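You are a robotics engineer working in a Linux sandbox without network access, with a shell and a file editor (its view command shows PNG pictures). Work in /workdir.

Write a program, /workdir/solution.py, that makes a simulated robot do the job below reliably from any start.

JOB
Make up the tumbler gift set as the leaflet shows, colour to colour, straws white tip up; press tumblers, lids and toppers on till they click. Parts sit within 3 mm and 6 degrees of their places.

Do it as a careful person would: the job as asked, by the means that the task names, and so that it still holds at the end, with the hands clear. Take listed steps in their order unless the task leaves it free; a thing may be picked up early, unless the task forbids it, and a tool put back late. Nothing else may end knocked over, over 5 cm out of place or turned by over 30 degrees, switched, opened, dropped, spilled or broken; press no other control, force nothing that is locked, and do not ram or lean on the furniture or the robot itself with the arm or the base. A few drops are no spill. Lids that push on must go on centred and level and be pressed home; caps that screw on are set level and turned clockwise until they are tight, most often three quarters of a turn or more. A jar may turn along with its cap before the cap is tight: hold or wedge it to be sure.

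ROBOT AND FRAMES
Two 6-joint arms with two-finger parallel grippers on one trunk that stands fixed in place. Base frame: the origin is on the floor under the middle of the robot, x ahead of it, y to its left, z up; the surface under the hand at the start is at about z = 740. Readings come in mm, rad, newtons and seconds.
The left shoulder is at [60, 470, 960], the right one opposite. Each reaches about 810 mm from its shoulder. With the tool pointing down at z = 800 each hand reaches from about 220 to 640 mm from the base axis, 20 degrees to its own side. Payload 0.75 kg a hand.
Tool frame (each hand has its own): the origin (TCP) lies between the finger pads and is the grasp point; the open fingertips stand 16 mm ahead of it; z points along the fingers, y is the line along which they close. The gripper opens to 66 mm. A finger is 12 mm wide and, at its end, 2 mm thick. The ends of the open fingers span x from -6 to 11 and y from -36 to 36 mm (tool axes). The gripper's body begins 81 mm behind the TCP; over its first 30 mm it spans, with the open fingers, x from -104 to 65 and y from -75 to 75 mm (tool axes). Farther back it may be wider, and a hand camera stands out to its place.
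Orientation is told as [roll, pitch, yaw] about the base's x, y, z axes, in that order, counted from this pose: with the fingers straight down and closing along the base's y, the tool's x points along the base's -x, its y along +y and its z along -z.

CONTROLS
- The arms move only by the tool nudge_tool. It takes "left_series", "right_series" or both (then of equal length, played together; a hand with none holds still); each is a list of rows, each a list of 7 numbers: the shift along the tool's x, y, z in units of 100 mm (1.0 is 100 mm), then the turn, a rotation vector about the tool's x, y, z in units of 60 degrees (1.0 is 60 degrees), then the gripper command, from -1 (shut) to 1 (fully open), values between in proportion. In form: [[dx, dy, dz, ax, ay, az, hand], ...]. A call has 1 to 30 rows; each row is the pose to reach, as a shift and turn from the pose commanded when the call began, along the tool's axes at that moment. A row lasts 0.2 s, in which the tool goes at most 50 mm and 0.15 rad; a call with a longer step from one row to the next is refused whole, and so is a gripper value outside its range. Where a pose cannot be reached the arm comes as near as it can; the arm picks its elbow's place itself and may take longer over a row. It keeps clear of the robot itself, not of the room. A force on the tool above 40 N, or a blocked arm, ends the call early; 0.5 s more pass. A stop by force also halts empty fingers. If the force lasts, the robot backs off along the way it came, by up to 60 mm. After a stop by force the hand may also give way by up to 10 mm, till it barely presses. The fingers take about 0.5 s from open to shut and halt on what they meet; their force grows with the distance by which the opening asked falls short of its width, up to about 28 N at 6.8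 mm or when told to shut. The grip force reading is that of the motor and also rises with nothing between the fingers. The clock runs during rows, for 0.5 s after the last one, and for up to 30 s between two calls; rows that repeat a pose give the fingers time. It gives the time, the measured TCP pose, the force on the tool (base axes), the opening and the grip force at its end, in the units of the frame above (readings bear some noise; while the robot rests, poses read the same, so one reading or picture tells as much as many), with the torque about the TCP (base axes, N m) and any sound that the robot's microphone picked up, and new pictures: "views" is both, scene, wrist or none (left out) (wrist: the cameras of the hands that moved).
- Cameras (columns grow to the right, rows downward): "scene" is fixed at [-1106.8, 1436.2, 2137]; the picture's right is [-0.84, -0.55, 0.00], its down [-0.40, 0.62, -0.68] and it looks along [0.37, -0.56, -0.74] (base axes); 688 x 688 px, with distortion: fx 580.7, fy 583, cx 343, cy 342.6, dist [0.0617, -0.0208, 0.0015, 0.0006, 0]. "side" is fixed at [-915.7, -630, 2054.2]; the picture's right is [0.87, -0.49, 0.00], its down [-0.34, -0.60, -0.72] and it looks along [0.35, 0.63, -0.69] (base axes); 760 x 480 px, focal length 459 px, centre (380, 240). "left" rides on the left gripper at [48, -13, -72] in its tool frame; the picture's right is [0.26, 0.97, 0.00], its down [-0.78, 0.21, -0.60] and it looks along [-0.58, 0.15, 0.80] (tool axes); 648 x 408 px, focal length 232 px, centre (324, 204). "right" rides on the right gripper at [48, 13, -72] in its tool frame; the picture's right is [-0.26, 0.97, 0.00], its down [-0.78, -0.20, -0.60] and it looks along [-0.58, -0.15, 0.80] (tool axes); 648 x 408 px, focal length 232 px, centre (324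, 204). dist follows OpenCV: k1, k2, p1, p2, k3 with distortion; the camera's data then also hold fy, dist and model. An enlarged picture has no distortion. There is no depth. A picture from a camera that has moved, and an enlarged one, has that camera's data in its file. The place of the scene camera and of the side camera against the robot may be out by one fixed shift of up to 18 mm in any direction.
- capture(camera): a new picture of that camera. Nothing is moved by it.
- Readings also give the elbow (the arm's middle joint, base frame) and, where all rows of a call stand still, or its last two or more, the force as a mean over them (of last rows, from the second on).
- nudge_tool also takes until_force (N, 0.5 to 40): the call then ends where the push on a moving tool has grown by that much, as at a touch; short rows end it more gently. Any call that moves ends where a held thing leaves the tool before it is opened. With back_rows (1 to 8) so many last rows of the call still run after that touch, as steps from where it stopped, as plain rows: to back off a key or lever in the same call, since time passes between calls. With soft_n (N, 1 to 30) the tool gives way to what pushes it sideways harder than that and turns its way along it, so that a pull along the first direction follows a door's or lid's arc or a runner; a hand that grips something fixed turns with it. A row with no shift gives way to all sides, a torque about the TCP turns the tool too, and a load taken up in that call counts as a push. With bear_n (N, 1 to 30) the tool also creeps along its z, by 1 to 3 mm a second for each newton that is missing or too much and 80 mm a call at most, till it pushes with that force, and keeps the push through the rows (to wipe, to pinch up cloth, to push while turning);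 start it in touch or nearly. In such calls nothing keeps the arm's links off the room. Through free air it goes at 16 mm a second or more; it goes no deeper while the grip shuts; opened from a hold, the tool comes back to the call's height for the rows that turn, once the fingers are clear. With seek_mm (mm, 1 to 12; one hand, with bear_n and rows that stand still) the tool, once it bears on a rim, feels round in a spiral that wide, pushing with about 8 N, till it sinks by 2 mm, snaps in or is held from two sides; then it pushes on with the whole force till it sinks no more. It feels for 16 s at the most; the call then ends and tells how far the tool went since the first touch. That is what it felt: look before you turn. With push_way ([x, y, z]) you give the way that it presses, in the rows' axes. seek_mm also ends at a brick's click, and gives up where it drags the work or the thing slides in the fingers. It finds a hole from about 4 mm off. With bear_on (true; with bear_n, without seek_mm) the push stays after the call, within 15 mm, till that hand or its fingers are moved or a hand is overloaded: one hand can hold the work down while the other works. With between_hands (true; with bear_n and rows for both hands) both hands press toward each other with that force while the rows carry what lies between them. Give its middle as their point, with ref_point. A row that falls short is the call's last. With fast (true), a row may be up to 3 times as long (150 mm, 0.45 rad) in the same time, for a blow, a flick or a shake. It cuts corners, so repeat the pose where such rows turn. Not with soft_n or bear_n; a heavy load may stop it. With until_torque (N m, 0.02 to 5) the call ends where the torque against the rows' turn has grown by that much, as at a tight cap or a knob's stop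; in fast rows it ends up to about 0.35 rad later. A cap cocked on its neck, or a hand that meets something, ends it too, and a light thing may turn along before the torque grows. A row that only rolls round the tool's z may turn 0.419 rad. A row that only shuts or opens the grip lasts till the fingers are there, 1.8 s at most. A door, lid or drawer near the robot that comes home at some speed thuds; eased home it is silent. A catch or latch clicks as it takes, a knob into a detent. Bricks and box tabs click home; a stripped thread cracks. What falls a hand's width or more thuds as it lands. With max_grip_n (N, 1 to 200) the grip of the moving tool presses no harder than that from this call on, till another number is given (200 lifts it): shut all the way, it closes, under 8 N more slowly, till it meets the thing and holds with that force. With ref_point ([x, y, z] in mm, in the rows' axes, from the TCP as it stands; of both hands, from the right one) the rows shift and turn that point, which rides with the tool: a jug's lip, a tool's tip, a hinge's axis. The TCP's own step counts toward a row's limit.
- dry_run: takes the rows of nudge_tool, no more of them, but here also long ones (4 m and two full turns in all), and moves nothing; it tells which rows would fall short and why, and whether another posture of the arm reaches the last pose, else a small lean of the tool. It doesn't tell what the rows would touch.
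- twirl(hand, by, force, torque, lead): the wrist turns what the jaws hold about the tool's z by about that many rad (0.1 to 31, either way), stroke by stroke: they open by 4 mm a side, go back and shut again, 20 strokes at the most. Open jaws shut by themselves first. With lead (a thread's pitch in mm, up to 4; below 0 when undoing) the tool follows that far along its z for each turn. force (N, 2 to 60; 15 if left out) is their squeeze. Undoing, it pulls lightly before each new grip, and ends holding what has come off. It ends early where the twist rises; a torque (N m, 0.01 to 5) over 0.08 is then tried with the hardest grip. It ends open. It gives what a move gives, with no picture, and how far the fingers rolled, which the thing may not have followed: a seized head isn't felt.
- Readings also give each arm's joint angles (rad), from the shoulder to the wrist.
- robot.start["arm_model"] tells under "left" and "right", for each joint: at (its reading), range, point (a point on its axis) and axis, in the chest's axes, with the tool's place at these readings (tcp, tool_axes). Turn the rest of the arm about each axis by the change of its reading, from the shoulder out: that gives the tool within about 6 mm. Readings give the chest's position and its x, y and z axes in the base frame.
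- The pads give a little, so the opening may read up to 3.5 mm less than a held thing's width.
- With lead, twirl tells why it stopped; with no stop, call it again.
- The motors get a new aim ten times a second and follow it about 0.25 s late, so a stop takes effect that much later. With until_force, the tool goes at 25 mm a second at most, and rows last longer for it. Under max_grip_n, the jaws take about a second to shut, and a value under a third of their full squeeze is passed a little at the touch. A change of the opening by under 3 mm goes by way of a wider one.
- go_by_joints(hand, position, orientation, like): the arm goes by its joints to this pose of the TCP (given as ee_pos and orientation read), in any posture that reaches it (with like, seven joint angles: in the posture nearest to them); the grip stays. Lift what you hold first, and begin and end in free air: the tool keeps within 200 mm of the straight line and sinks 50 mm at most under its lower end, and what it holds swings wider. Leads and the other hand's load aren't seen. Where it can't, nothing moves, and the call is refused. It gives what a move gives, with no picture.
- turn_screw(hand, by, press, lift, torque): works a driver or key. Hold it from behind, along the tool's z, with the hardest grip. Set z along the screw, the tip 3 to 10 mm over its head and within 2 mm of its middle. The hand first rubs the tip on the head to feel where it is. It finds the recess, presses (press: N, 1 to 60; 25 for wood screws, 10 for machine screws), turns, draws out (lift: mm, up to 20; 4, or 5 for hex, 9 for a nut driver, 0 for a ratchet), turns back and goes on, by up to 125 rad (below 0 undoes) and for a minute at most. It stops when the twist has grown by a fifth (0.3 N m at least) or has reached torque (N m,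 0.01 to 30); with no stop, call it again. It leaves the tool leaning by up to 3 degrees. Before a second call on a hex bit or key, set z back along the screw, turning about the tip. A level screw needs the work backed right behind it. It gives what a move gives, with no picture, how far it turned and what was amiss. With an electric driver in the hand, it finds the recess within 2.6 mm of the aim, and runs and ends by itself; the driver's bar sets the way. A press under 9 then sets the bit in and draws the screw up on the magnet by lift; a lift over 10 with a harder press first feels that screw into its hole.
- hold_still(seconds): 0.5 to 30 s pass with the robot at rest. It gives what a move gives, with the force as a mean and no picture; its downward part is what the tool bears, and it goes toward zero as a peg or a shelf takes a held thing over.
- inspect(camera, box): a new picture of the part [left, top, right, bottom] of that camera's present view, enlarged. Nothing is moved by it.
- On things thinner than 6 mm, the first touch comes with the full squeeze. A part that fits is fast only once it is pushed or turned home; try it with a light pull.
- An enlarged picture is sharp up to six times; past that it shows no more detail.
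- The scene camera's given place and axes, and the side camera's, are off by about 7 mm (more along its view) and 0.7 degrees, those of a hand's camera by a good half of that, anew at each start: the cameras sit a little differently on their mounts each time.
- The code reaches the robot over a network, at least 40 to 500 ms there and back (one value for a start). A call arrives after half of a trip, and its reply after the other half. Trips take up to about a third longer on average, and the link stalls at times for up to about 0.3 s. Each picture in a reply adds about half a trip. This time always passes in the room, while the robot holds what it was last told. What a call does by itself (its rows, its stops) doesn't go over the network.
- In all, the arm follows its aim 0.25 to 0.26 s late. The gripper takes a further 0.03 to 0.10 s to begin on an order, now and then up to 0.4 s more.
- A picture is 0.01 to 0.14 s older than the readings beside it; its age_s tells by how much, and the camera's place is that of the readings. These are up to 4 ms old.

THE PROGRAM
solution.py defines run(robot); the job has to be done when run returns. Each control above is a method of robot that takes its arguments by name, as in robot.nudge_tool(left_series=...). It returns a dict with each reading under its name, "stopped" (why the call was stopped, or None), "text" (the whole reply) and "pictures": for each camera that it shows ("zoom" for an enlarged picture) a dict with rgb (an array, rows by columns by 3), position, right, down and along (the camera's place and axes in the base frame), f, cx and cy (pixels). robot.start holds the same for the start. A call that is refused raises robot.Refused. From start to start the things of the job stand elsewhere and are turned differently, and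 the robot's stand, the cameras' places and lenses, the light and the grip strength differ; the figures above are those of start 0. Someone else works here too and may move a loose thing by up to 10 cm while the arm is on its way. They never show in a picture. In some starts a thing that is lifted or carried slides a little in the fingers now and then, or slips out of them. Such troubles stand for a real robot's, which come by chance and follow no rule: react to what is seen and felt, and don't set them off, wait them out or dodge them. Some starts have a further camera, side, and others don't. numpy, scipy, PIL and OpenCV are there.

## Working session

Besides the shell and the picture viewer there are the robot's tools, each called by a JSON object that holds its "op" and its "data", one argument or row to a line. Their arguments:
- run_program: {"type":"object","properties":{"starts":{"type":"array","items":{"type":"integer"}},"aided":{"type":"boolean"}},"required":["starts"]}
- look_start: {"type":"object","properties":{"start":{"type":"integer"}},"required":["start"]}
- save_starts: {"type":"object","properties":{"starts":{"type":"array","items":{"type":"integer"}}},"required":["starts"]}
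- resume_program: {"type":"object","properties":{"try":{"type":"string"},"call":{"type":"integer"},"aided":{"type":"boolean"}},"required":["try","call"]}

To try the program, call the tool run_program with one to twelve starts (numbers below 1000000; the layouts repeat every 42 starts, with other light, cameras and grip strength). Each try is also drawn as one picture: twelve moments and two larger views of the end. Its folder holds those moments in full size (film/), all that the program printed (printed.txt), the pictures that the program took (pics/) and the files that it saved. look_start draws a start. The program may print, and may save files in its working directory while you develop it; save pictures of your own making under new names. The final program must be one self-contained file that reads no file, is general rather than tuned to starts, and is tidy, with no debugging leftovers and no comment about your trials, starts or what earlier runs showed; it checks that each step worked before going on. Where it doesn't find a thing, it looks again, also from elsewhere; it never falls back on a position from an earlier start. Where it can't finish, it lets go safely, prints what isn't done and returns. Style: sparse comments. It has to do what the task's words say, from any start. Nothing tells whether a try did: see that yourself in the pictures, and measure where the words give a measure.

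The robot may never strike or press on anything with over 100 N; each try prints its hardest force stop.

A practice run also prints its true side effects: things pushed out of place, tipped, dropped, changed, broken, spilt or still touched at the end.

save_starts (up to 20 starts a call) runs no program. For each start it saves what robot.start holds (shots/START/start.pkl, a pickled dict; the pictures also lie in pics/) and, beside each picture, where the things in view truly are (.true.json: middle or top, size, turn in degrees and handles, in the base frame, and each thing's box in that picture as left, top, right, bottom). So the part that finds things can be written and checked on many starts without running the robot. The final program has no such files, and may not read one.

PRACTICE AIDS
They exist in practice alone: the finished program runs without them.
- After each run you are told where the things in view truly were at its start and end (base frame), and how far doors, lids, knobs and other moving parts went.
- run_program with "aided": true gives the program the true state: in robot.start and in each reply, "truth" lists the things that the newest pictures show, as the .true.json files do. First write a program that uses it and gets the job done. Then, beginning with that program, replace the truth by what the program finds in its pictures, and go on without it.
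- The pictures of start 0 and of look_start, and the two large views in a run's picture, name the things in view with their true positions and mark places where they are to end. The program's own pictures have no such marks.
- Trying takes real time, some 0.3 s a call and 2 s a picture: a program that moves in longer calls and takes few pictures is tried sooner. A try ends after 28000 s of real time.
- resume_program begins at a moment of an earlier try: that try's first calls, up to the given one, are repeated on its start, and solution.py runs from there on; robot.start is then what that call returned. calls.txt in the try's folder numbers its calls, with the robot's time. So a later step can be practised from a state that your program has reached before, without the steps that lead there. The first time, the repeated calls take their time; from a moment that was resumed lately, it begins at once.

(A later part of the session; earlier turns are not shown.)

```bash
cd /workdir; cat dev/src/5_job.py; cat dev/dbg.py dev/m1.py dev/build.sh
```

```text
# ---------------------------------------------------------------- the job

# grip: height of the grasp on the part; width: what the jaws meet; berth: their opening around it;
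# entry: how far the part goes into what takes it; aim: how well it must be centred over that.
Handling = namedtuple('Handling', 'onto seat entry grip width berth aim press mass')
HANDLING = {
    'boot': Handling('stand', 22, 8, 19, 60, 66, 1.0, 0, 0.03),
    'tumbler': Handling('boot', 3, 23, 110, 53, 66, 0.8, 16, 0.15),
    'lid': Handling('tumbler', 122.5, 7.5, 14, 54, 66, 0.8, 16, 0.02),
    'straw': Handling('lid', -118, 136, 152, 8, 30, 0.8, 0, 0.0),
    'topper': Handling('straw', 155, 10, 17.5, 23, 44, 0.7, 10, 0.0),
}
YAWS = np.arange(-180, 180, 10) * DEG
TILTS = np.arange(-70, 70.1, 10) * DEG
CRUISE = 1030.0

Grasp = namedtuple('Grasp', 'arm tilt yaw')


class Job:
    def __init__(self, robot):
        self.robot = robot
        self.driver = Driver(robot)
        self.arms = self.driver.arms
        self.world = World(self.arms)
        self.parts = {(kind, colour): self.world.add(kind, colour) for kind in HANDLING for colour in COLOURS}
        self.stand = None
        self.rims = []
        self.parked = set()

    # -- what stands where

    def held(self, arm):
        return next((thing for thing in self.world.things if thing.holder is arm), None)

    def base_of(self, thing):
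        return self.stand if thing.kind == 'boot' else self.parts[HANDLING[thing.kind].onto, thing.colour]

    def seat(self, thing):
        """Where the middle of the part's underside belongs."""
        base = self.base_of(thing)
        p, R = self.world.pose(base)
        x = next(piece.x for piece in base.pieces if base is not self.stand or piece.paint == thing.colour)
        mouth = HANDLING[thing.kind].seat + HANDLING[thing.kind].entry
        return p + R @ [x, 0, mouth] - UP * HANDLING[thing.kind].entry

    def blocks(self, ignore=()):
        found = list(self.rims)
        for thing in self.world.known():
            if thing.holder or thing in ignore:
                continue
            p, R = self.world.pose(thing)
            if thing.kind == 'stand':
                found.append(Block(*p[:2], p[2] + 22, 0, np.arctan2(R[1, 0], R[0, 0]), 130, 61))
                found += [Block(*(p + R[:, 0] * ring.x)[:2], p[2] + ring.top, ring.radius) for ring in thing.pieces]
            else:
                lean = R[:, 2] * thing.height / 2
                top = p[2] + max(2 * lean[2], 0) + thing.radius * norm(R[:2, 2])
                found.append(Block(*(p + lean)[:2], top, thing.radius, np.arctan2(lean[1], lean[0]), norm(lean[:2])))
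        return found

    def room(self, arm, chain, gap, ignore=()):
        """Clearance of the fingers, and of the rest of the hand and forearm, at these poses."""
        fingers, body = placed(chain, finger_points(gap)), placed(chain, arm.body)
        links, blocks = link_points(chain), self.blocks()
        rest = np.minimum(np.minimum(distances(body, blocks), body[..., 2] - TRAY_FLOOR).min(-1),
                          distances(links, blocks).min(-1) - 38)
        if self.stand:
            back = np.maximum(self.world.pose(self.stand)[0][0] + 105, chain.p[..., 0] + 30)
            rest = np.minimum(rest, (back[..., None] + 0.3 * (body[..., 2] - TABLE) - body[..., 0]).min(-1))
        return distances(fingers, self.blocks(ignore)).min(-1), rest

    # -- seeing

    def picture(self, arm, subjects=()):
        """A picture from the arm's camera, enlarged about the given points."""
        world = self.world
        world.drift(arm, arm.q)
        p, R = world.camera(arm, arm.q)
        whole = self.robot.start['pictures'][arm.name]
        size = np.array(whole['rgb'].shape[1::-1])
        d = (np.reshape(subjects, (-1, 3)) - p) @ R
        if len(d) and d[:, 2].min() > 20:
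            uv = np.clip([whole['cx'], whole['cy']] + whole['f'] * d[:, :2] / d[:, 2:], 0, size)
            share = max((np.ptp(uv, axis=0) + 24).max() / size[0], (np.ptp(uv[:, 1]) + 24) / size[1],
                        whole['f'] / d[:, 2].mean() / 4, 0.2)
            if share < 0.85:
                half = share * size / 2
                middle = np.clip((uv.min(0) + uv.max(0)) / 2, half, size - half)
                box = np.r_[middle - half, middle + half].round().astype(int).tolist()
                return world.view(arm, self.driver.call('inspect', camera=arm.name, box=box)['pictures']['zoom'])
        return world.view(arm, self.driver.call('capture', camera=arm.name)['pictures'][arm.name])

    def look(self, arm, things, subjects=(), others=3):
        """Fit the given things, and a few of their neighbours, to a new picture."""
        world = self.world
        view = self.picture(arm, subjects)
        DBG.look(self, view, things)  #D
        fits = {thing: world.fit(view, thing) for thing in things}
        near = [thing for thing in world.known() if thing not in fits and thing.kind in ('stand', 'boot', 'lid', 'tumbler')
                and not thing.holder and norm(world.pose(thing)[0] - view.p) < 400]
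        for thing in sorted(near, key=lambda thing: norm(world.pose(thing)[0] - view.p)):
            others -= others > 0 and matches(world.fit(view, thing))
        DBG.looked(self, view, fits)  #D
        return fits

    def span(self, thing, low, high, margin=6.0):
        """Corners of a box around a part between two heights."""
        reach = thing.radius + margin
        return [self.world.point(thing, z) + [x, y, 0] for z in (low, high) for x, y in
                ((reach, 0), (-reach, 0), (0, reach), (0, -reach))]

    # -- moving

    def grip_pose(self, arm):
        p, R = self.world.tool(arm)
        return p + R @ GRIP, R

    def reading_for(self, arm, point, R):
        q = self.world.joints(arm, point - R @ GRIP, R)
        if not np.isfinite(q).all():
            raise Mishap(f'the {arm.name} hand cannot reach there')
        return q

    def line(self, arm, points, R, step=10.0, free=True):
        """Move the grasp point along straight lines through the given points."""
        start, axes = self.grip_pose(arm)
        path = []
        for point in np.reshape(points, (-1, 3)):
            turn = rotvec(R @ axes.T)
            shares = eased(int(max(1.5 * norm(point - start) / step, 1.5 * norm(turn) / 0.06)) + 2)
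            path.append(self.reading_for(arm, start + np.outer(shares, point - start),
                                         rotation(np.outer(shares, turn)) @ axes))
            start, axes = point, R
        self.driver.follow(arm, np.vstack(path), free)

    def raised(self, arm, q, height):
        """The pose q at another height, drawn in towards the shoulder as far as need be."""
        chain = forward(arm.side, q)
        inward = unit((shoulder(arm.side) - chain.p) * [1, 1, 0])
        points = chain.p + UP * max(height - chain.p[2], 0) + np.outer(np.arange(0, 200, 10), inward)
        options = inverse(arm.side, points, chain.R)
        options = options[within_limits(options) & (options[:, 2] > 0.4)]
        return options[0] if len(options) and height > chain.p[2] else q

    def path_room(self, arm, path):
        chain = self.world.chain(arm, path)
        room = np.minimum(*self.room(arm, chain, max(arm.gap, arm.jaws)))
        thing = self.held(arm)
        if thing:
            p, R = self.world.local(thing)
            around = spin(2, np.arange(12) * np.pi / 6)[..., 0] * thing.radius
            points = placed(chain, p + np.vstack([around + z * UP for z in np.arange(0, thing.height, 20)]) @ R.T)
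            room = np.minimum(room, np.minimum(distances(points, self.blocks()), points[..., 2] - TRAY_FLOOR).min(-1))
        return np.minimum(room, 60)

    def travel(self, arm, q):
        """Go to the readings q by the lowest way that keeps clear of everything."""
        self.parked.discard(arm)
        if not arm.in_step:
            self.driver.jump(arm, self.raised(arm, arm.q, forward(arm.side, arm.q).p[2] + 5))
        ends = self.path_room(arm, np.array([arm.q, q]))
        heights = forward(arm.side, np.array([arm.q, q])).p[:, 2]
        best = -np.inf, None
        for height in np.r_[0, np.arange(heights.min() + 25, max(1130, heights.max() + 60), 25)]:
            stops = [arm.q, self.raised(arm, arm.q, height), self.raised(arm, q, height), q]
            legs = [(a, b) for a, b in zip(stops, stops[1:]) if abs(a - b).max() > 0]
            dense = np.vstack([swept(arm.side, a, b, 16.0) for a, b in legs])
            points = forward(arm.side, dense).p
            wanted = np.minimum(22, np.min([end - 3 + 0.12 * norm((points - at)[:, :2])
                                            for end, at in zip(ends, points[[0, -1]])], 0))
            spare = (self.path_room(arm, dense) - wanted).min()
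            if spare > best[0] + 1:
                best = spare, legs
            if spare >= -1:
                break
        DBG.note(f'  travel {arm.name} h{height:.0f} spare {best[0]:.0f} ends', ends)  #D
        if best[0] < -18:
            raise Mishap('no clear way for the arm')
        self.driver.follow(arm, np.vstack([swept(arm.side, a, b) for a, b in best[1]]))

    def park(self, arm):
        if arm not in self.parked:
            self.travel(arm, self.reading_for(arm, np.array([350, -490.0 * arm.side, CRUISE + 20]), attitude(0, 0)))
            self.parked.add(arm)

    def other(self, arm):
        return self.arms[arm is self.arms[0]]

    def vantage(self, arm, point, height, turn=0.0, back=110.0):
        """Go to where the camera looks down on a point from `back` mm before it, or as near as can be."""
        heading = np.arctan2(*(point - shoulder(arm.side))[1::-1])
        for extra, share in itertools.product(np.arange(0, 500, 20), (1, 0.5, 0)):
            yaw = heading + turn * share
            R = attitude(yaw, np.arctan2(back + extra, height + 70 - point[2]) - 14 * DEG)
            eye = np.r_[point[:2], height + 70] - (back + extra) * spin(2, yaw)[:, 0]
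            q = self.world.joints(arm, eye - R @ camera_mount(arm.side)[0], R)
            if within_limits(q) and q[2] > 0.55 and self.path_room(arm, q[None])[0] > 25:
                self.park(self.other(arm))
                self.travel(arm, q)
                return True
        return False

    # -- choosing how to take hold

    def awkwardness(self, arm, point, gap, lifts, ignore):
        """Cost of each tilt and yaw of the hand for working at a point; inf where it cannot."""
        R = attitude(YAWS, TILTS[:, None])
        cost = np.zeros(R.shape[:2])
        for lift in lifts:
            q = self.world.joints(arm, point + lift * UP - R @ GRIP, R)
            cost[~(within_limits(q) & (q[..., 2] > 0.42))] = np.inf
            fit = np.isfinite(cost)
            if not fit.any():
                break
            q = q[fit]
            fingers, rest = self.room(arm, self.world.chain(arm, q), gap, ignore)
            strain = (4 * ramp(q[:, 2], 0.8, 0.42) ** 2 + 4 * ramp(q[:, 4], 0.6, 0.24) ** 2
                      + 0.5 * q[:, 3] ** 2 + 0.35 * q[:, 5] ** 2)
            tight = 8 * ramp(fingers, 10, 1) ** 2 + 10 * ramp(rest, 22, 4) ** 2
            cost[fit] = np.where((fingers > 1) & (rest > 4), np.maximum(cost[fit], strain + tight), np.inf)
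        return cost

    def lean_cost(self, thing):
        tilt = TILTS / DEG
        if thing.kind == 'straw':
            return np.where(tilt > 21, np.inf, np.where(tilt < 0, 1.0 + abs(tilt + 50) / 25, abs(tilt - 10) / 10))
        return np.where(tilt > 51, np.inf, ((tilt - 10) / 22) ** 2)

    def pick_costs(self, arm, thing, foot=None):
        handling = HANDLING[thing.kind]
        point = self.world.point(thing, handling.grip) if foot is None else foot + UP * handling.grip
        return self.awkwardness(arm, point, handling.berth, (0, 50), (thing,))

    def place_costs(self, arm, thing, foot):
        handling = HANDLING[thing.kind]
        ignore = (thing,) if thing.kind == 'boot' else (thing, self.base_of(thing))
        return self.awkwardness(arm, foot + UP * handling.grip, min(handling.width + 10, OPEN),
                                (0, handling.entry + 28), ignore)

    def best_leg(self, arm, thing, picks, places):
        total = picks.min(1) + places.min(1) + self.lean_cost(thing)
        i = total.argmin()
        return total[i], Grasp(arm, TILTS[i], YAWS[picks[i].argmin()])

    # -- taking and setting

    def servo(self, arm, goal, tolerance, tries=3):
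        """Correct the hand until the readings put the grasp point at the goal."""
        for _ in range(tries):
            point, R = goal()
            miss = self.grip_pose(arm)[0] - point
            DBG.note('  servo', miss)  #D
            if norm(miss * [1, 1, 0.5]) < tolerance:
                break
            self.line(arm, point, R)

    def pick(self, grasp, thing):
        world, arm, handling = self.world, grasp.arm, HANDLING[thing.kind]
        R = attitude(grasp.yaw, grasp.tilt)
        above = thing.height - handling.grip + 9

        def goal(lift):
            return world.point(thing, handling.grip) + lift * UP, R

        def sight():
            subjects = self.span(thing, max(0, thing.height - 60), thing.height, 14)
            if not matches(self.look(arm, [thing], subjects)[thing]):
                raise Mishap(f'the {thing} is not where it was')

        self.park(self.other(arm))
        arm.jaws = handling.berth
        self.travel(arm, self.reading_for(arm, *goal(above + 25)))
        world.loosen(thing, [2.5, 2.5, 0.3, 0.5, 0.5, 0])
        sight()
        self.line(arm, *goal(above))
        self.servo(arm, lambda: goal(above), (handling.berth - handling.width) / 5)
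        self.line(arm, *goal(0), step=7)
        world.loosen(thing, [0.7, 0.7, 0.1, 0.2, 0.2, 0])
        sight()
        self.servo(arm, lambda: goal(0), 1.6, 2)
        self.driver.grip(arm, 0, 5)
        DBG.note('  gap', arm.gap, DBG.force(arm))  #D
        if not -5 < arm.gap - handling.width < 3:
            raise Mishap(f'the jaws missed the {thing}')
        self.attach(arm, thing)
        self.line(arm, *[self.grip_pose(arm)[0] + UP * (48 if thing.kind == 'straw' else 28), R], free=False)

    def attach(self, arm, thing):
        world, handling = self.world, HANDLING[thing.kind]
        at, axes = world.tool(arm)
        point, R = axes.T @ (world.point(thing, handling.grip) - at), axes.T @ world.pose(thing)[1]
        R = swing(R[:, 2], unit(R[:, 2] * [1, 0, 1])) @ R
        world.put(thing, point * [1, 0, 1] - R[:, 2] * handling.grip, R, [1.2, 0.5, 1.2, 1.2, 2.5, 1.2], arm, handling.grip)
        thing.seated = False
        arm.payload = handling.mass

    def over(self, arm, thing, foot, R):
        """The grasp point and tool axes that stand the held part upright on `foot`."""
        p, axes = self.world.local(thing)
        R = swing(R @ axes[:, 2], UP) @ R
        return foot + R @ (GRIP - p), R

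    def check_hold(self, arm, thing):
        if arm.gap < HANDLING[thing.kind].width - 5:
            raise Mishap(f'the {thing} has slipped out')

    def insert(self, grasp, thing):
        world, arm, handling, base = self.world, grasp.arm, HANDLING[thing.kind], self.base_of(thing)
        costs = self.place_costs(arm, thing, self.seat(thing))[abs(TILTS - grasp.tilt).argmin()]
        R = attitude(YAWS[costs.argmin()], grasp.tilt)

        def goal(lift):
            return self.over(arm, thing, self.seat(thing) + UP * (handling.entry + lift), R)

        def sight():
            self.check_hold(arm, thing)
            mouth, reach = self.seat(thing) + UP * handling.entry, max(thing.radius, base.radius) + 8
            subjects = self.span(thing, 0, thing.height if thing.kind != 'straw' else 40)
            subjects += [mouth + [x, y, 0] for x, y in ((reach, 0), (-reach, 0), (0, reach), (0, -reach))]
            return self.look(arm, [thing, base], subjects)

        self.look(arm, [thing])
        self.travel(arm, self.reading_for(arm, *goal(26)))
        world.loosen(thing, [1.0, 0.2, 1.0, 0.4, 1.5, 0.4], handling.grip)
        world.loosen(base, [0.8, 0.8, 0.1, 0.1, 0.1, 0.3])
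        sight()
        self.line(arm, *goal(9), step=7)
        sight()
        self.line(arm, *goal(3), step=5)
        self.servo(arm, lambda: goal(3), handling.aim, 4)
        DBG.state(self, thing, 'above')  #D
        self.driver.clicked = False
        point, axes = goal(-handling.entry - 1.5)
        self.line(arm, [goal(-min(6, handling.entry))[0], point], axes, step=5 if handling.entry < 50 else 12, free=False)
        DBG.state(self, thing, 'down')  #D
        if handling.press:
            self.driver.push(arm, forward(arm.side, arm.q).p, -handling.press * UP)
            DBG.state(self, thing, 'pressed')  #D
        self.release(arm, thing, self.seat(thing))
        thing.seated = True
        self.look(arm, [thing, base])
        DBG.state(self, thing, 'left')  #D

    def release(self, arm, thing, foot):
        handling = HANDLING[thing.kind]
        self.driver.grip(arm, handling.width + 12)
        self.world.put(thing, foot, np.eye(3), [1.2, 1.2, 1.0, 0.7, 0.7, 0])
        arm.payload = 0.0
        point, R = self.grip_pose(arm)
        self.line(arm, point + UP * (thing.height - handling.grip + 30), R)

    def install(self, thing):
        legs = [self.best_leg(arm, thing, self.pick_costs(arm, thing), self.place_costs(arm, thing, self.seat(thing)))
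                for arm in self.arms]
        cost, grasp = min(legs, key=lambda leg: leg[0])
        DBG.note(f'{thing}: {grasp.arm.name} cost {cost:.1f} tilt {grasp.tilt / DEG:.0f} yaw {grasp.yaw / DEG:.0f}')  #D
        if np.isfinite(cost):
            self.pick(grasp, thing)
            self.insert(grasp, thing)

    def survey(self):
        world, (left, right) = self.world, self.arms
        for arm in self.arms:
            world.find_mount(world.view(arm, self.robot.start['pictures'][arm.name]))
            self.driver.jump(arm, self.raised(arm, arm.q, CRUISE))
        DBG.truth(self)  #D
        centre = world.pose(self.stand)[0]
        for arm in self.arms:
            for x, y, turn, back in ((centre[0], 0, 25, 130), (centre[0], 0, -25, 130), (640, 200, -10, 130),
                                     (640, 420, 0, 130), (400, 430, -20, 90), (400, 210, 20, 90)):
                if self.vantage(arm, np.array([x, centre[1] - arm.side * y, TABLE]), CRUISE, turn * DEG * arm.side, back):
                    self.look(arm, [self.stand], others=6)


import pickle, time, copy, os
np.set_printoptions(linewidth=200,suppress=True,precision=1)
class Debug:
    def __init__(s): s.looks=[]; s.servos=[]; s.log=[]; s.T={}; s.t0=time.time(); s.out=open('notes.txt','w') if os.environ.get('OFFLINE') is None else None
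    def note(s,*a):
        a=[x*1000 if isinstance(x,np.ndarray) and x.shape==(6,) else x for x in a]
        print(f'[{len(s.log)}]',*a,file=s.out,flush=True)
    def force(s,arm): return 'F',np.array(s.last[arm.name+'_wrist_force']).tolist(),s.last[arm.name+'_gripper_force']
    def servo(s,arm,before,path,way,commands,free):
        s.servos.append(dict(n=len(s.log),side=arm.side,before=before,path=path,way=way,cmd=commands,q=arm.q,trim=arm.trim.copy(),free=free,payload=arm.payload,F=s.last[arm.name+'_wrist_force'],tq=s.last[arm.name+'_torque']))
    def look(s,job,view,things):
        im,free=view.image,view.free; view.image=view.free=None; t=view.tints; view.tints={}
        s.looks.append((len(s.log),pickle.dumps(pack(job.world,view,things)))); view.image,view.free,view.tints=im,free,t
    def looked(s,job,view,fits):
        s.note('  look',f'f{view.f:.0f}',' | '.join(f'{t} {f.seen} {f.share:.2f} {f.surprise:.0f}'+('' if matches(f) else ' !!') for t,f in fits.items()))
    def name(s,t): return 'gift stand' if t.kind=='stand' else t.colour+' '+{'tumbler':'skinny tumbler','lid':'straw lid','topper':'straw topper'}.get(t.kind,t.kind)
    def truth(s,job):
        w=job.world; job.stand=w.add('stand',COLOURS)
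        for t in list(w.things):
            a=s.T[s.name(t)]; p=np.r_[a['centre'][:2],a['foot_top_z'][0]]; R=spin(2,a['yaw']*DEG)
            if t.kind=='stand': w.put(t,p+6*R[:,1],R,[1,1,.1,.05,.05,1])
            else: w.put(t,p,R,[3,3,1,1,1,0])
            if t.kind=='straw': w.put(w.add('socket',t.colour),p,np.eye(3),[0]*6)
    def state(s,job,thing,tag):
        w=job.world; msg=''
        if s.aided:
            job.driver.call('capture',camera=(thing.holder or s.arm).name); a=s.T.get(s.name(thing)); b=s.T.get(s.name(job.base_of(thing)))
            msg=f"TRUE {a['centre']} z{a['foot_top_z']} tilt {a['tilt']} base {b['centre']} z{b['foot_top_z']} t{b['tilt']}"
        s.arm=thing.holder or s.arm
        s.note(' ',tag,'est off',w.pose(thing)[0]-job.seat(thing),'lean',w.pose(thing)[1][:2,2]/DEG,'click' if job.driver.clicked else '',s.force(s.arm),s.arm.gap,msg)
    def save(s):
        pickle.dump(dict(looks=s.looks,servos=s.servos,log=s.log),open('log.pkl','wb')); print('calls',len(s.log),'wall',round(time.time()-s.t0),'sim',s.last['time_s'])
def pack(w,view,things):
    ix=lambda a:None if a is None else w.arms.index(a)
    return dict(x=w.x,P=w.P,arms=[dict(name=a.name,side=a.side,q=a.q,gap=a.gap,balance=a.balance) for a in w.arms],arm=ix(view.arm),
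        things=[(t.kind,t.colour,t.slot.start,t.p,t.R,ix(t.holder),t.seated) for t in w.things],want=[w.things.index(t) for t in things])
DBG=Debug()
class Spy:
    def __init__(s,robot):
        s.r=robot; s.start=robot.start; s.Refused=robot.Refused; DBG.aided='truth' in robot.start; s.seen(robot.start)
    def seen(s,o):
        if 'left_ee_pos' in o: DBG.last=o
        for t in o.get('truth') or []: DBG.T[t['name']]=t
    def __getattr__(s,name):
        def f(**k):
            t=time.time(); o=getattr(s.r,name)(**k); s.seen(o); d=dict(o); d['wall']=time.time()-t
            d['pictures']={c:{a:b for a,b in p.items() if a!='rgb'} for c,p in o.get('pictures',{}).items()}; DBG.log.append((name,k,d))
            odd=[l for l in o['text'].split('\n') if not l.startswith(('left','right','chest','inspect','nudge_tool time','go_by_joints time','capture','time_s'))]
            if odd or o['stopped']: DBG.note('   TEXT',o['stopped'],odd)
            return o
        return f
def run(robot):
    import traceback
    job=Job(Spy(robot))
    try:
        job.survey()
        for kind in HANDLING:
            for colour in ('teal','purple'):
                if kind=='boot' or job.base_of(job.parts[kind,colour]).seated: job.install(job.parts[kind,colour])
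    except Exception: traceback.print_exc(); DBG.note(traceback.format_exc())
    finally: DBG.save()
#!/bin/bash
cd /workdir; cat dev/src/*.py dev/dbg.py $@ > solution.py; python3 -c "import ast;ast.parse(open('solution.py').read())"
```

```bash
cd /workdir; cat dev/lib.py dev/rep.py dev/d1.py dev/fake.py dev/mont.py lay.py; ls runs runs/007_start4 | head -60; ls shots/4 shots/4/pics
```

```text
import glob,pickle,sys,json,os,time
for _f in sorted(glob.glob('/workdir/dev/src/*.py')): exec(compile(open(_f).read(),_f,'exec'))
np.set_printoptions(linewidth=200,suppress=True,precision=2)
def truth(s):
    d={}
    for f in glob.glob(f'/workdir/shots/{s}/pics/*.true.json'):
        for t in json.load(open(f))['things']: d[t['name']]=t
    return d
def tname(t): return 'gift stand' if t.kind=='stand' else t.colour+' '+{'tumbler':'skinny tumbler','lid':'straw lid','topper':'straw topper'}.get(t.kind,t.kind)
def tpose(t,T):
    a=T[tname(t)]; p=np.r_[a['centre'][:2],a['foot_top_z'][0]]; R=spin(2,a['yaw']*DEG)
    if t.kind=='stand': p=p+6*R[:,1]
    return p,R
def draw(w,v,things=None,k=1.5):
    im=cv2.resize(np.clip(v.image,0,255).astype(np.uint8),None,fx=k,fy=k,interpolation=cv2.INTER_CUBIC); w.aim(v)
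    for t in (things or w.known()):
        for paint,X,N in (w.outlines(v,t) if t else w.finger_outlines(v)):
            uv=v.project(X); n=unit((N@v.R)[:,:2]); sc=v.f/np.median(v.depth(X)); d,ok=v.edges(uv,n,paint,t and t.colour,2*max(1,sc/2.5),sc)
            for a,b,g in zip(uv,d,ok):
                c=(0,255,0) if g and abs(b)<max(.9,.3*sc) else (255,255,0) if g else (255,0,0)
                cv2.circle(im,tuple(np.round(((a+.5)*k-.5)*8).astype(int)),8,c,-1,cv2.LINE_AA,3)
    m=cv2.resize(v.free,None,fx=k,fy=k)>.5
    cv2.drawContours(im,cv2.findContours(m.astype(np.uint8),cv2.RETR_LIST,cv2.CHAIN_APPROX_NONE)[0],-1,(0,120,255),1)
    return im[::-1,::-1,::-1].copy()
def sheet(ims,cols=2,out='/workdir/pics/m.png'):
    ims=ims+[np.zeros_like(ims[0])]*(-len(ims)%cols)
    cv2.imwrite(out,np.vstack([np.hstack(ims[i:i+cols]) for i in range(0,len(ims),cols)]))
exec(open('/workdir/dev/lib.py').read())
from PIL import Image
class A: pass
class Run:
    def __init__(s,name):
        s.dir=glob.glob(f'/workdir/runs/{name}*')[0]; s.D=pickle.load(open(s.dir+'/log.pkl','rb')); s.log=s.D['log']; s.looks=dict(s.D['looks'])
        files=[f for f in sorted(glob.glob(s.dir+'/pics/*.png'),key=lambda f:int(os.path.basename(f).split('_')[0])) if not os.path.basename(f).startswith('000') and not f.endswith(('scene.png','side.png'))]
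        calls=[i+1 for i,(n,k,o) in enumerate(s.log) for c in o['pictures'] if c not in('scene','side')]
        s.file=dict(zip(calls,files))
    def truth(s,n,first=False):
        T={}
        for _,k,o in s.log[:n]:
            for t in o.get('truth') or []: T[t['name']]=t
        return T
    def pic(s,n):
        p=dict(next(iter(s.log[n-1][2]['pictures'].values()))); p['rgb']=np.array(Image.open(s.file[n]).convert('RGB')); return p
    def at(s,n):
        d=pickle.loads(s.looks[n]); arms=[]
        for a in d['arms']:
            b=A(); b.__dict__.update(a); arms.append(b)
        w=World(arms)
        for kind,col,i,p,R,h,seated in d['things']:
            t=Thing(kind,col,i); t.p,t.R,t.holder,t.seated=p,R,None if h is None else arms[h],seated; w.things.append(t)
        w.x,w.P=d['x'],d['P']
        return w,w.view(arms[d['arm']],s.pic(n)),[w.things[i] for i in d['want']]
if __name__=='__main__':
    r=Run(sys.argv[1]); ims=[]; raw='raw' in sys.argv; k=float(os.environ.get('K',1.2))
    for n in map(int,[a for a in sys.argv[2:] if a.isdigit()]):
        w,v,ts=r.at(n); print(n,[(str(t),w.fit(v,t)) for t in ts])
        im=draw(w,v,ts,k) if not raw else cv2.resize(np.clip(v.image,0,255).astype(np.uint8),None,fx=k,fy=k,interpolation=cv2.INTER_CUBIC)[::-1,::-1,::-1].copy()
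        im=cv2.resize(im,(int(648*k),int(408*k))); cv2.putText(im,str(n),(5,20),0,.7,(0,255,255),2); ims.append(im)
    sheet(ims,int(os.environ.get('C',2)))
from rep import *
r=Run(sys.argv[1]); ns=[n for n in r.looks if n<int(sys.argv[2])]
wf=r.at(max(ns))[0]; T=truth(int(r.dir.split('start')[1])); views=[]
for n in ns:
    w,v,ts=r.at(n); t0=time.time(); print(n,find_stand(v),time.time()-t0); v.arm=wf.arms[w.arms.index(v.arm)]; wf.aim(v); views.append(v)
t0=time.time()
for kind in HANDLING:
    for c in COLOURS:
        p=tpose(Thing(kind,c,0),T)[0]; print(kind,c,[(round(float(s),2),(at-p)[:2].round().tolist()) for s,at in peaks(votes(views,kind,c),3)])
print(time.time()-t0)
import os; os.environ["OFFLINE"]="1"
exec(open("/workdir/dev/lib.py").read())
exec(open('/workdir/dev/dbg.py').read())
class Fake:
    class Refused(Exception): pass
    def __init__(s,n):
        s.start=pickle.load(open(f'/workdir/shots/{n}/start.pkl','rb')); s.start['truth']=list(truth(n).values()); s.t=0; s.n=0
        s.q={h:np.array(s.start[h+'_joint angles'])[[0,1,3,4,5,6]] for h in('left','right')}; s.gap={'left':66,'right':66}; s.width=0
    def reply(s):
        o=dict(stopped=None,text='click',time_s=s.t,pictures={}); s.n+=1
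        for h,sd in(('left',-1),('right',1)):
            q=s.q[h]+GIVE*gravity(sd,s.q[h]); c=forward(sd,q)
            o.update({h+'_ee_pos':c.p,h+'_orientation':Rotation.from_matrix(c.R@DOWN).as_euler('xyz'),h+'_joint angles':np.insert(q,2,0),h+'_finger_gap':s.gap[h],h+'_wrist_force':[0,0,0],h+'_torque':[0,0,0],h+'_gripper_force':0})
        return o
    def nudge_tool(s,**k):
        for h,sd in(('left',-1),('right',1)):
            if h+'_series' in k:
                r=np.array(k[h+'_series']); assert len(r)<=30 and np.isfinite(r).all(); c=forward(sd,s.q[h]); z=np.vstack([np.zeros(7),r])
                assert norm(np.diff(z[:,:3],axis=0)).max()<=.5; Rs=rotation(z[:,3:6]*60*DEG); assert norm(rotvec(np.swapaxes(Rs[:-1],1,2)@Rs[1:])).max()<=.15
                q=inverse(sd,c.p+r[:,:3]@c.R.T*100,c.R@Rs[1:]); assert np.isfinite(q).all()
                if q[:,4].min()<.15 or q[:,1].max()>1.22 or abs(q[:,[3,5]]).max()>3.05: print('LIMIT',q.min(0),q.max(0))
                s.q[h]=q[-1]; s.t+=.2*len(r)+.5; g=33*(r[-1,6]+1); s.gap[h]=g if g>1 else s.width
        return s.reply()
    def go_by_joints(s,hand,position,orientation,like): s.q[hand]=np.array(like)[[0,1,3,4,5,6]]; return s.reply()
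STICK[:]=0; STICK_PER_LOAD[:]=0
def blind(job,f):
    def look(arm,things,subjects=(),others=3):
        f.n+=1
        if things and things[0].kind in HANDLING and (not things[0].holder or things[0].holder is not arm): f.width=HANDLING[things[0].kind].width
        return {t:Fit(50,1,0) for t in things}
    job.look=look; DBG.state=lambda *a:None
if __name__=='__main__':
    n=int(sys.argv[1]); f=Fake(n); job=Job(Spy(f)); blind(job,f); job.survey()
    for kind in HANDLING:
        for c in COLOURS: job.install(job.parts[kind,c])
    print(f.n,f.t,time.time()-DBG.t0)
import sys
from PIL import Image, ImageDraw
def mont(files,out,cols=2,rot=True,scale=1.):
    ims=[]
    for f in files:
        m=Image.open(f).convert('RGB')
        if rot and m.size==(648,408): m=m.rotate(180)
        if scale!=1: m=m.resize((int(m.width*scale),int(m.height*scale)),Image.LANCZOS)
        ImageDraw.Draw(m).text((3,3),f.split('/')[-1],fill=(255,255,0)); ims.append(m)
    w=max(m.width for m in ims);h=max(m.height for m in ims)
    W=Image.new('RGB',(w*cols,h*((len(ims)+cols-1)//cols)))
    for i,m in enumerate(ims): W.paste(m,((i%cols)*w,(i//cols)*h))
    W.save(out)
if __name__=='__main__':
    mont(sys.argv[3:],'/workdir/pics/m.png',int(sys.argv[1]),scale=float(sys.argv[2]))
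import json,glob,sys,pickle
import numpy as np
def truth(s):
    d={}
    for f in glob.glob(f'shots/{s}/pics/*.true.json'):
        for t in json.load(open(f))['things']: d[t['name']]=t
    return d
if __name__=='__main__':
  for s in range(30):
    d=truth(s)
    st=pickle.load(open(f'shots/{s}/start.pkl','rb'))
    print('==',s,len(d),st['left_ee_pos'],st['right_ee_pos'], st['chest position'], st['arm_model']['left']['point'][1])
    print('  '.join(f"{n.replace('skinny ','').replace('straw lid','lid').replace('straw topper','top')}:{int(t['centre'][0])},{int(t['centre'][1])},{int(t['foot_top_z'][0])}"+(f" yaw{t['yaw']}" if 'stand' in n else '')+(f" TILT{t['tilt']}" if t['tilt'] else '') for n,t in sorted(d.items(),key=lambda a:a[0].split()[::-1])))
runs:
003_start0
004_start3
004_start8
005_start3
006_start3
007_start4

runs/007_start4:
calls.txt
film
film.png
log.pkl
notes.txt
pics
printed.txt
solution.py
shots/4:
pics
start.pkl

shots/4/pics:
000_left.json
000_left.png
000_left.true.json
000_right.json
000_right.png
000_right.true.json
000_scene.json
000_scene.png
000_scene.true.json
000_side.json
000_side.png
000_side.true.json
```

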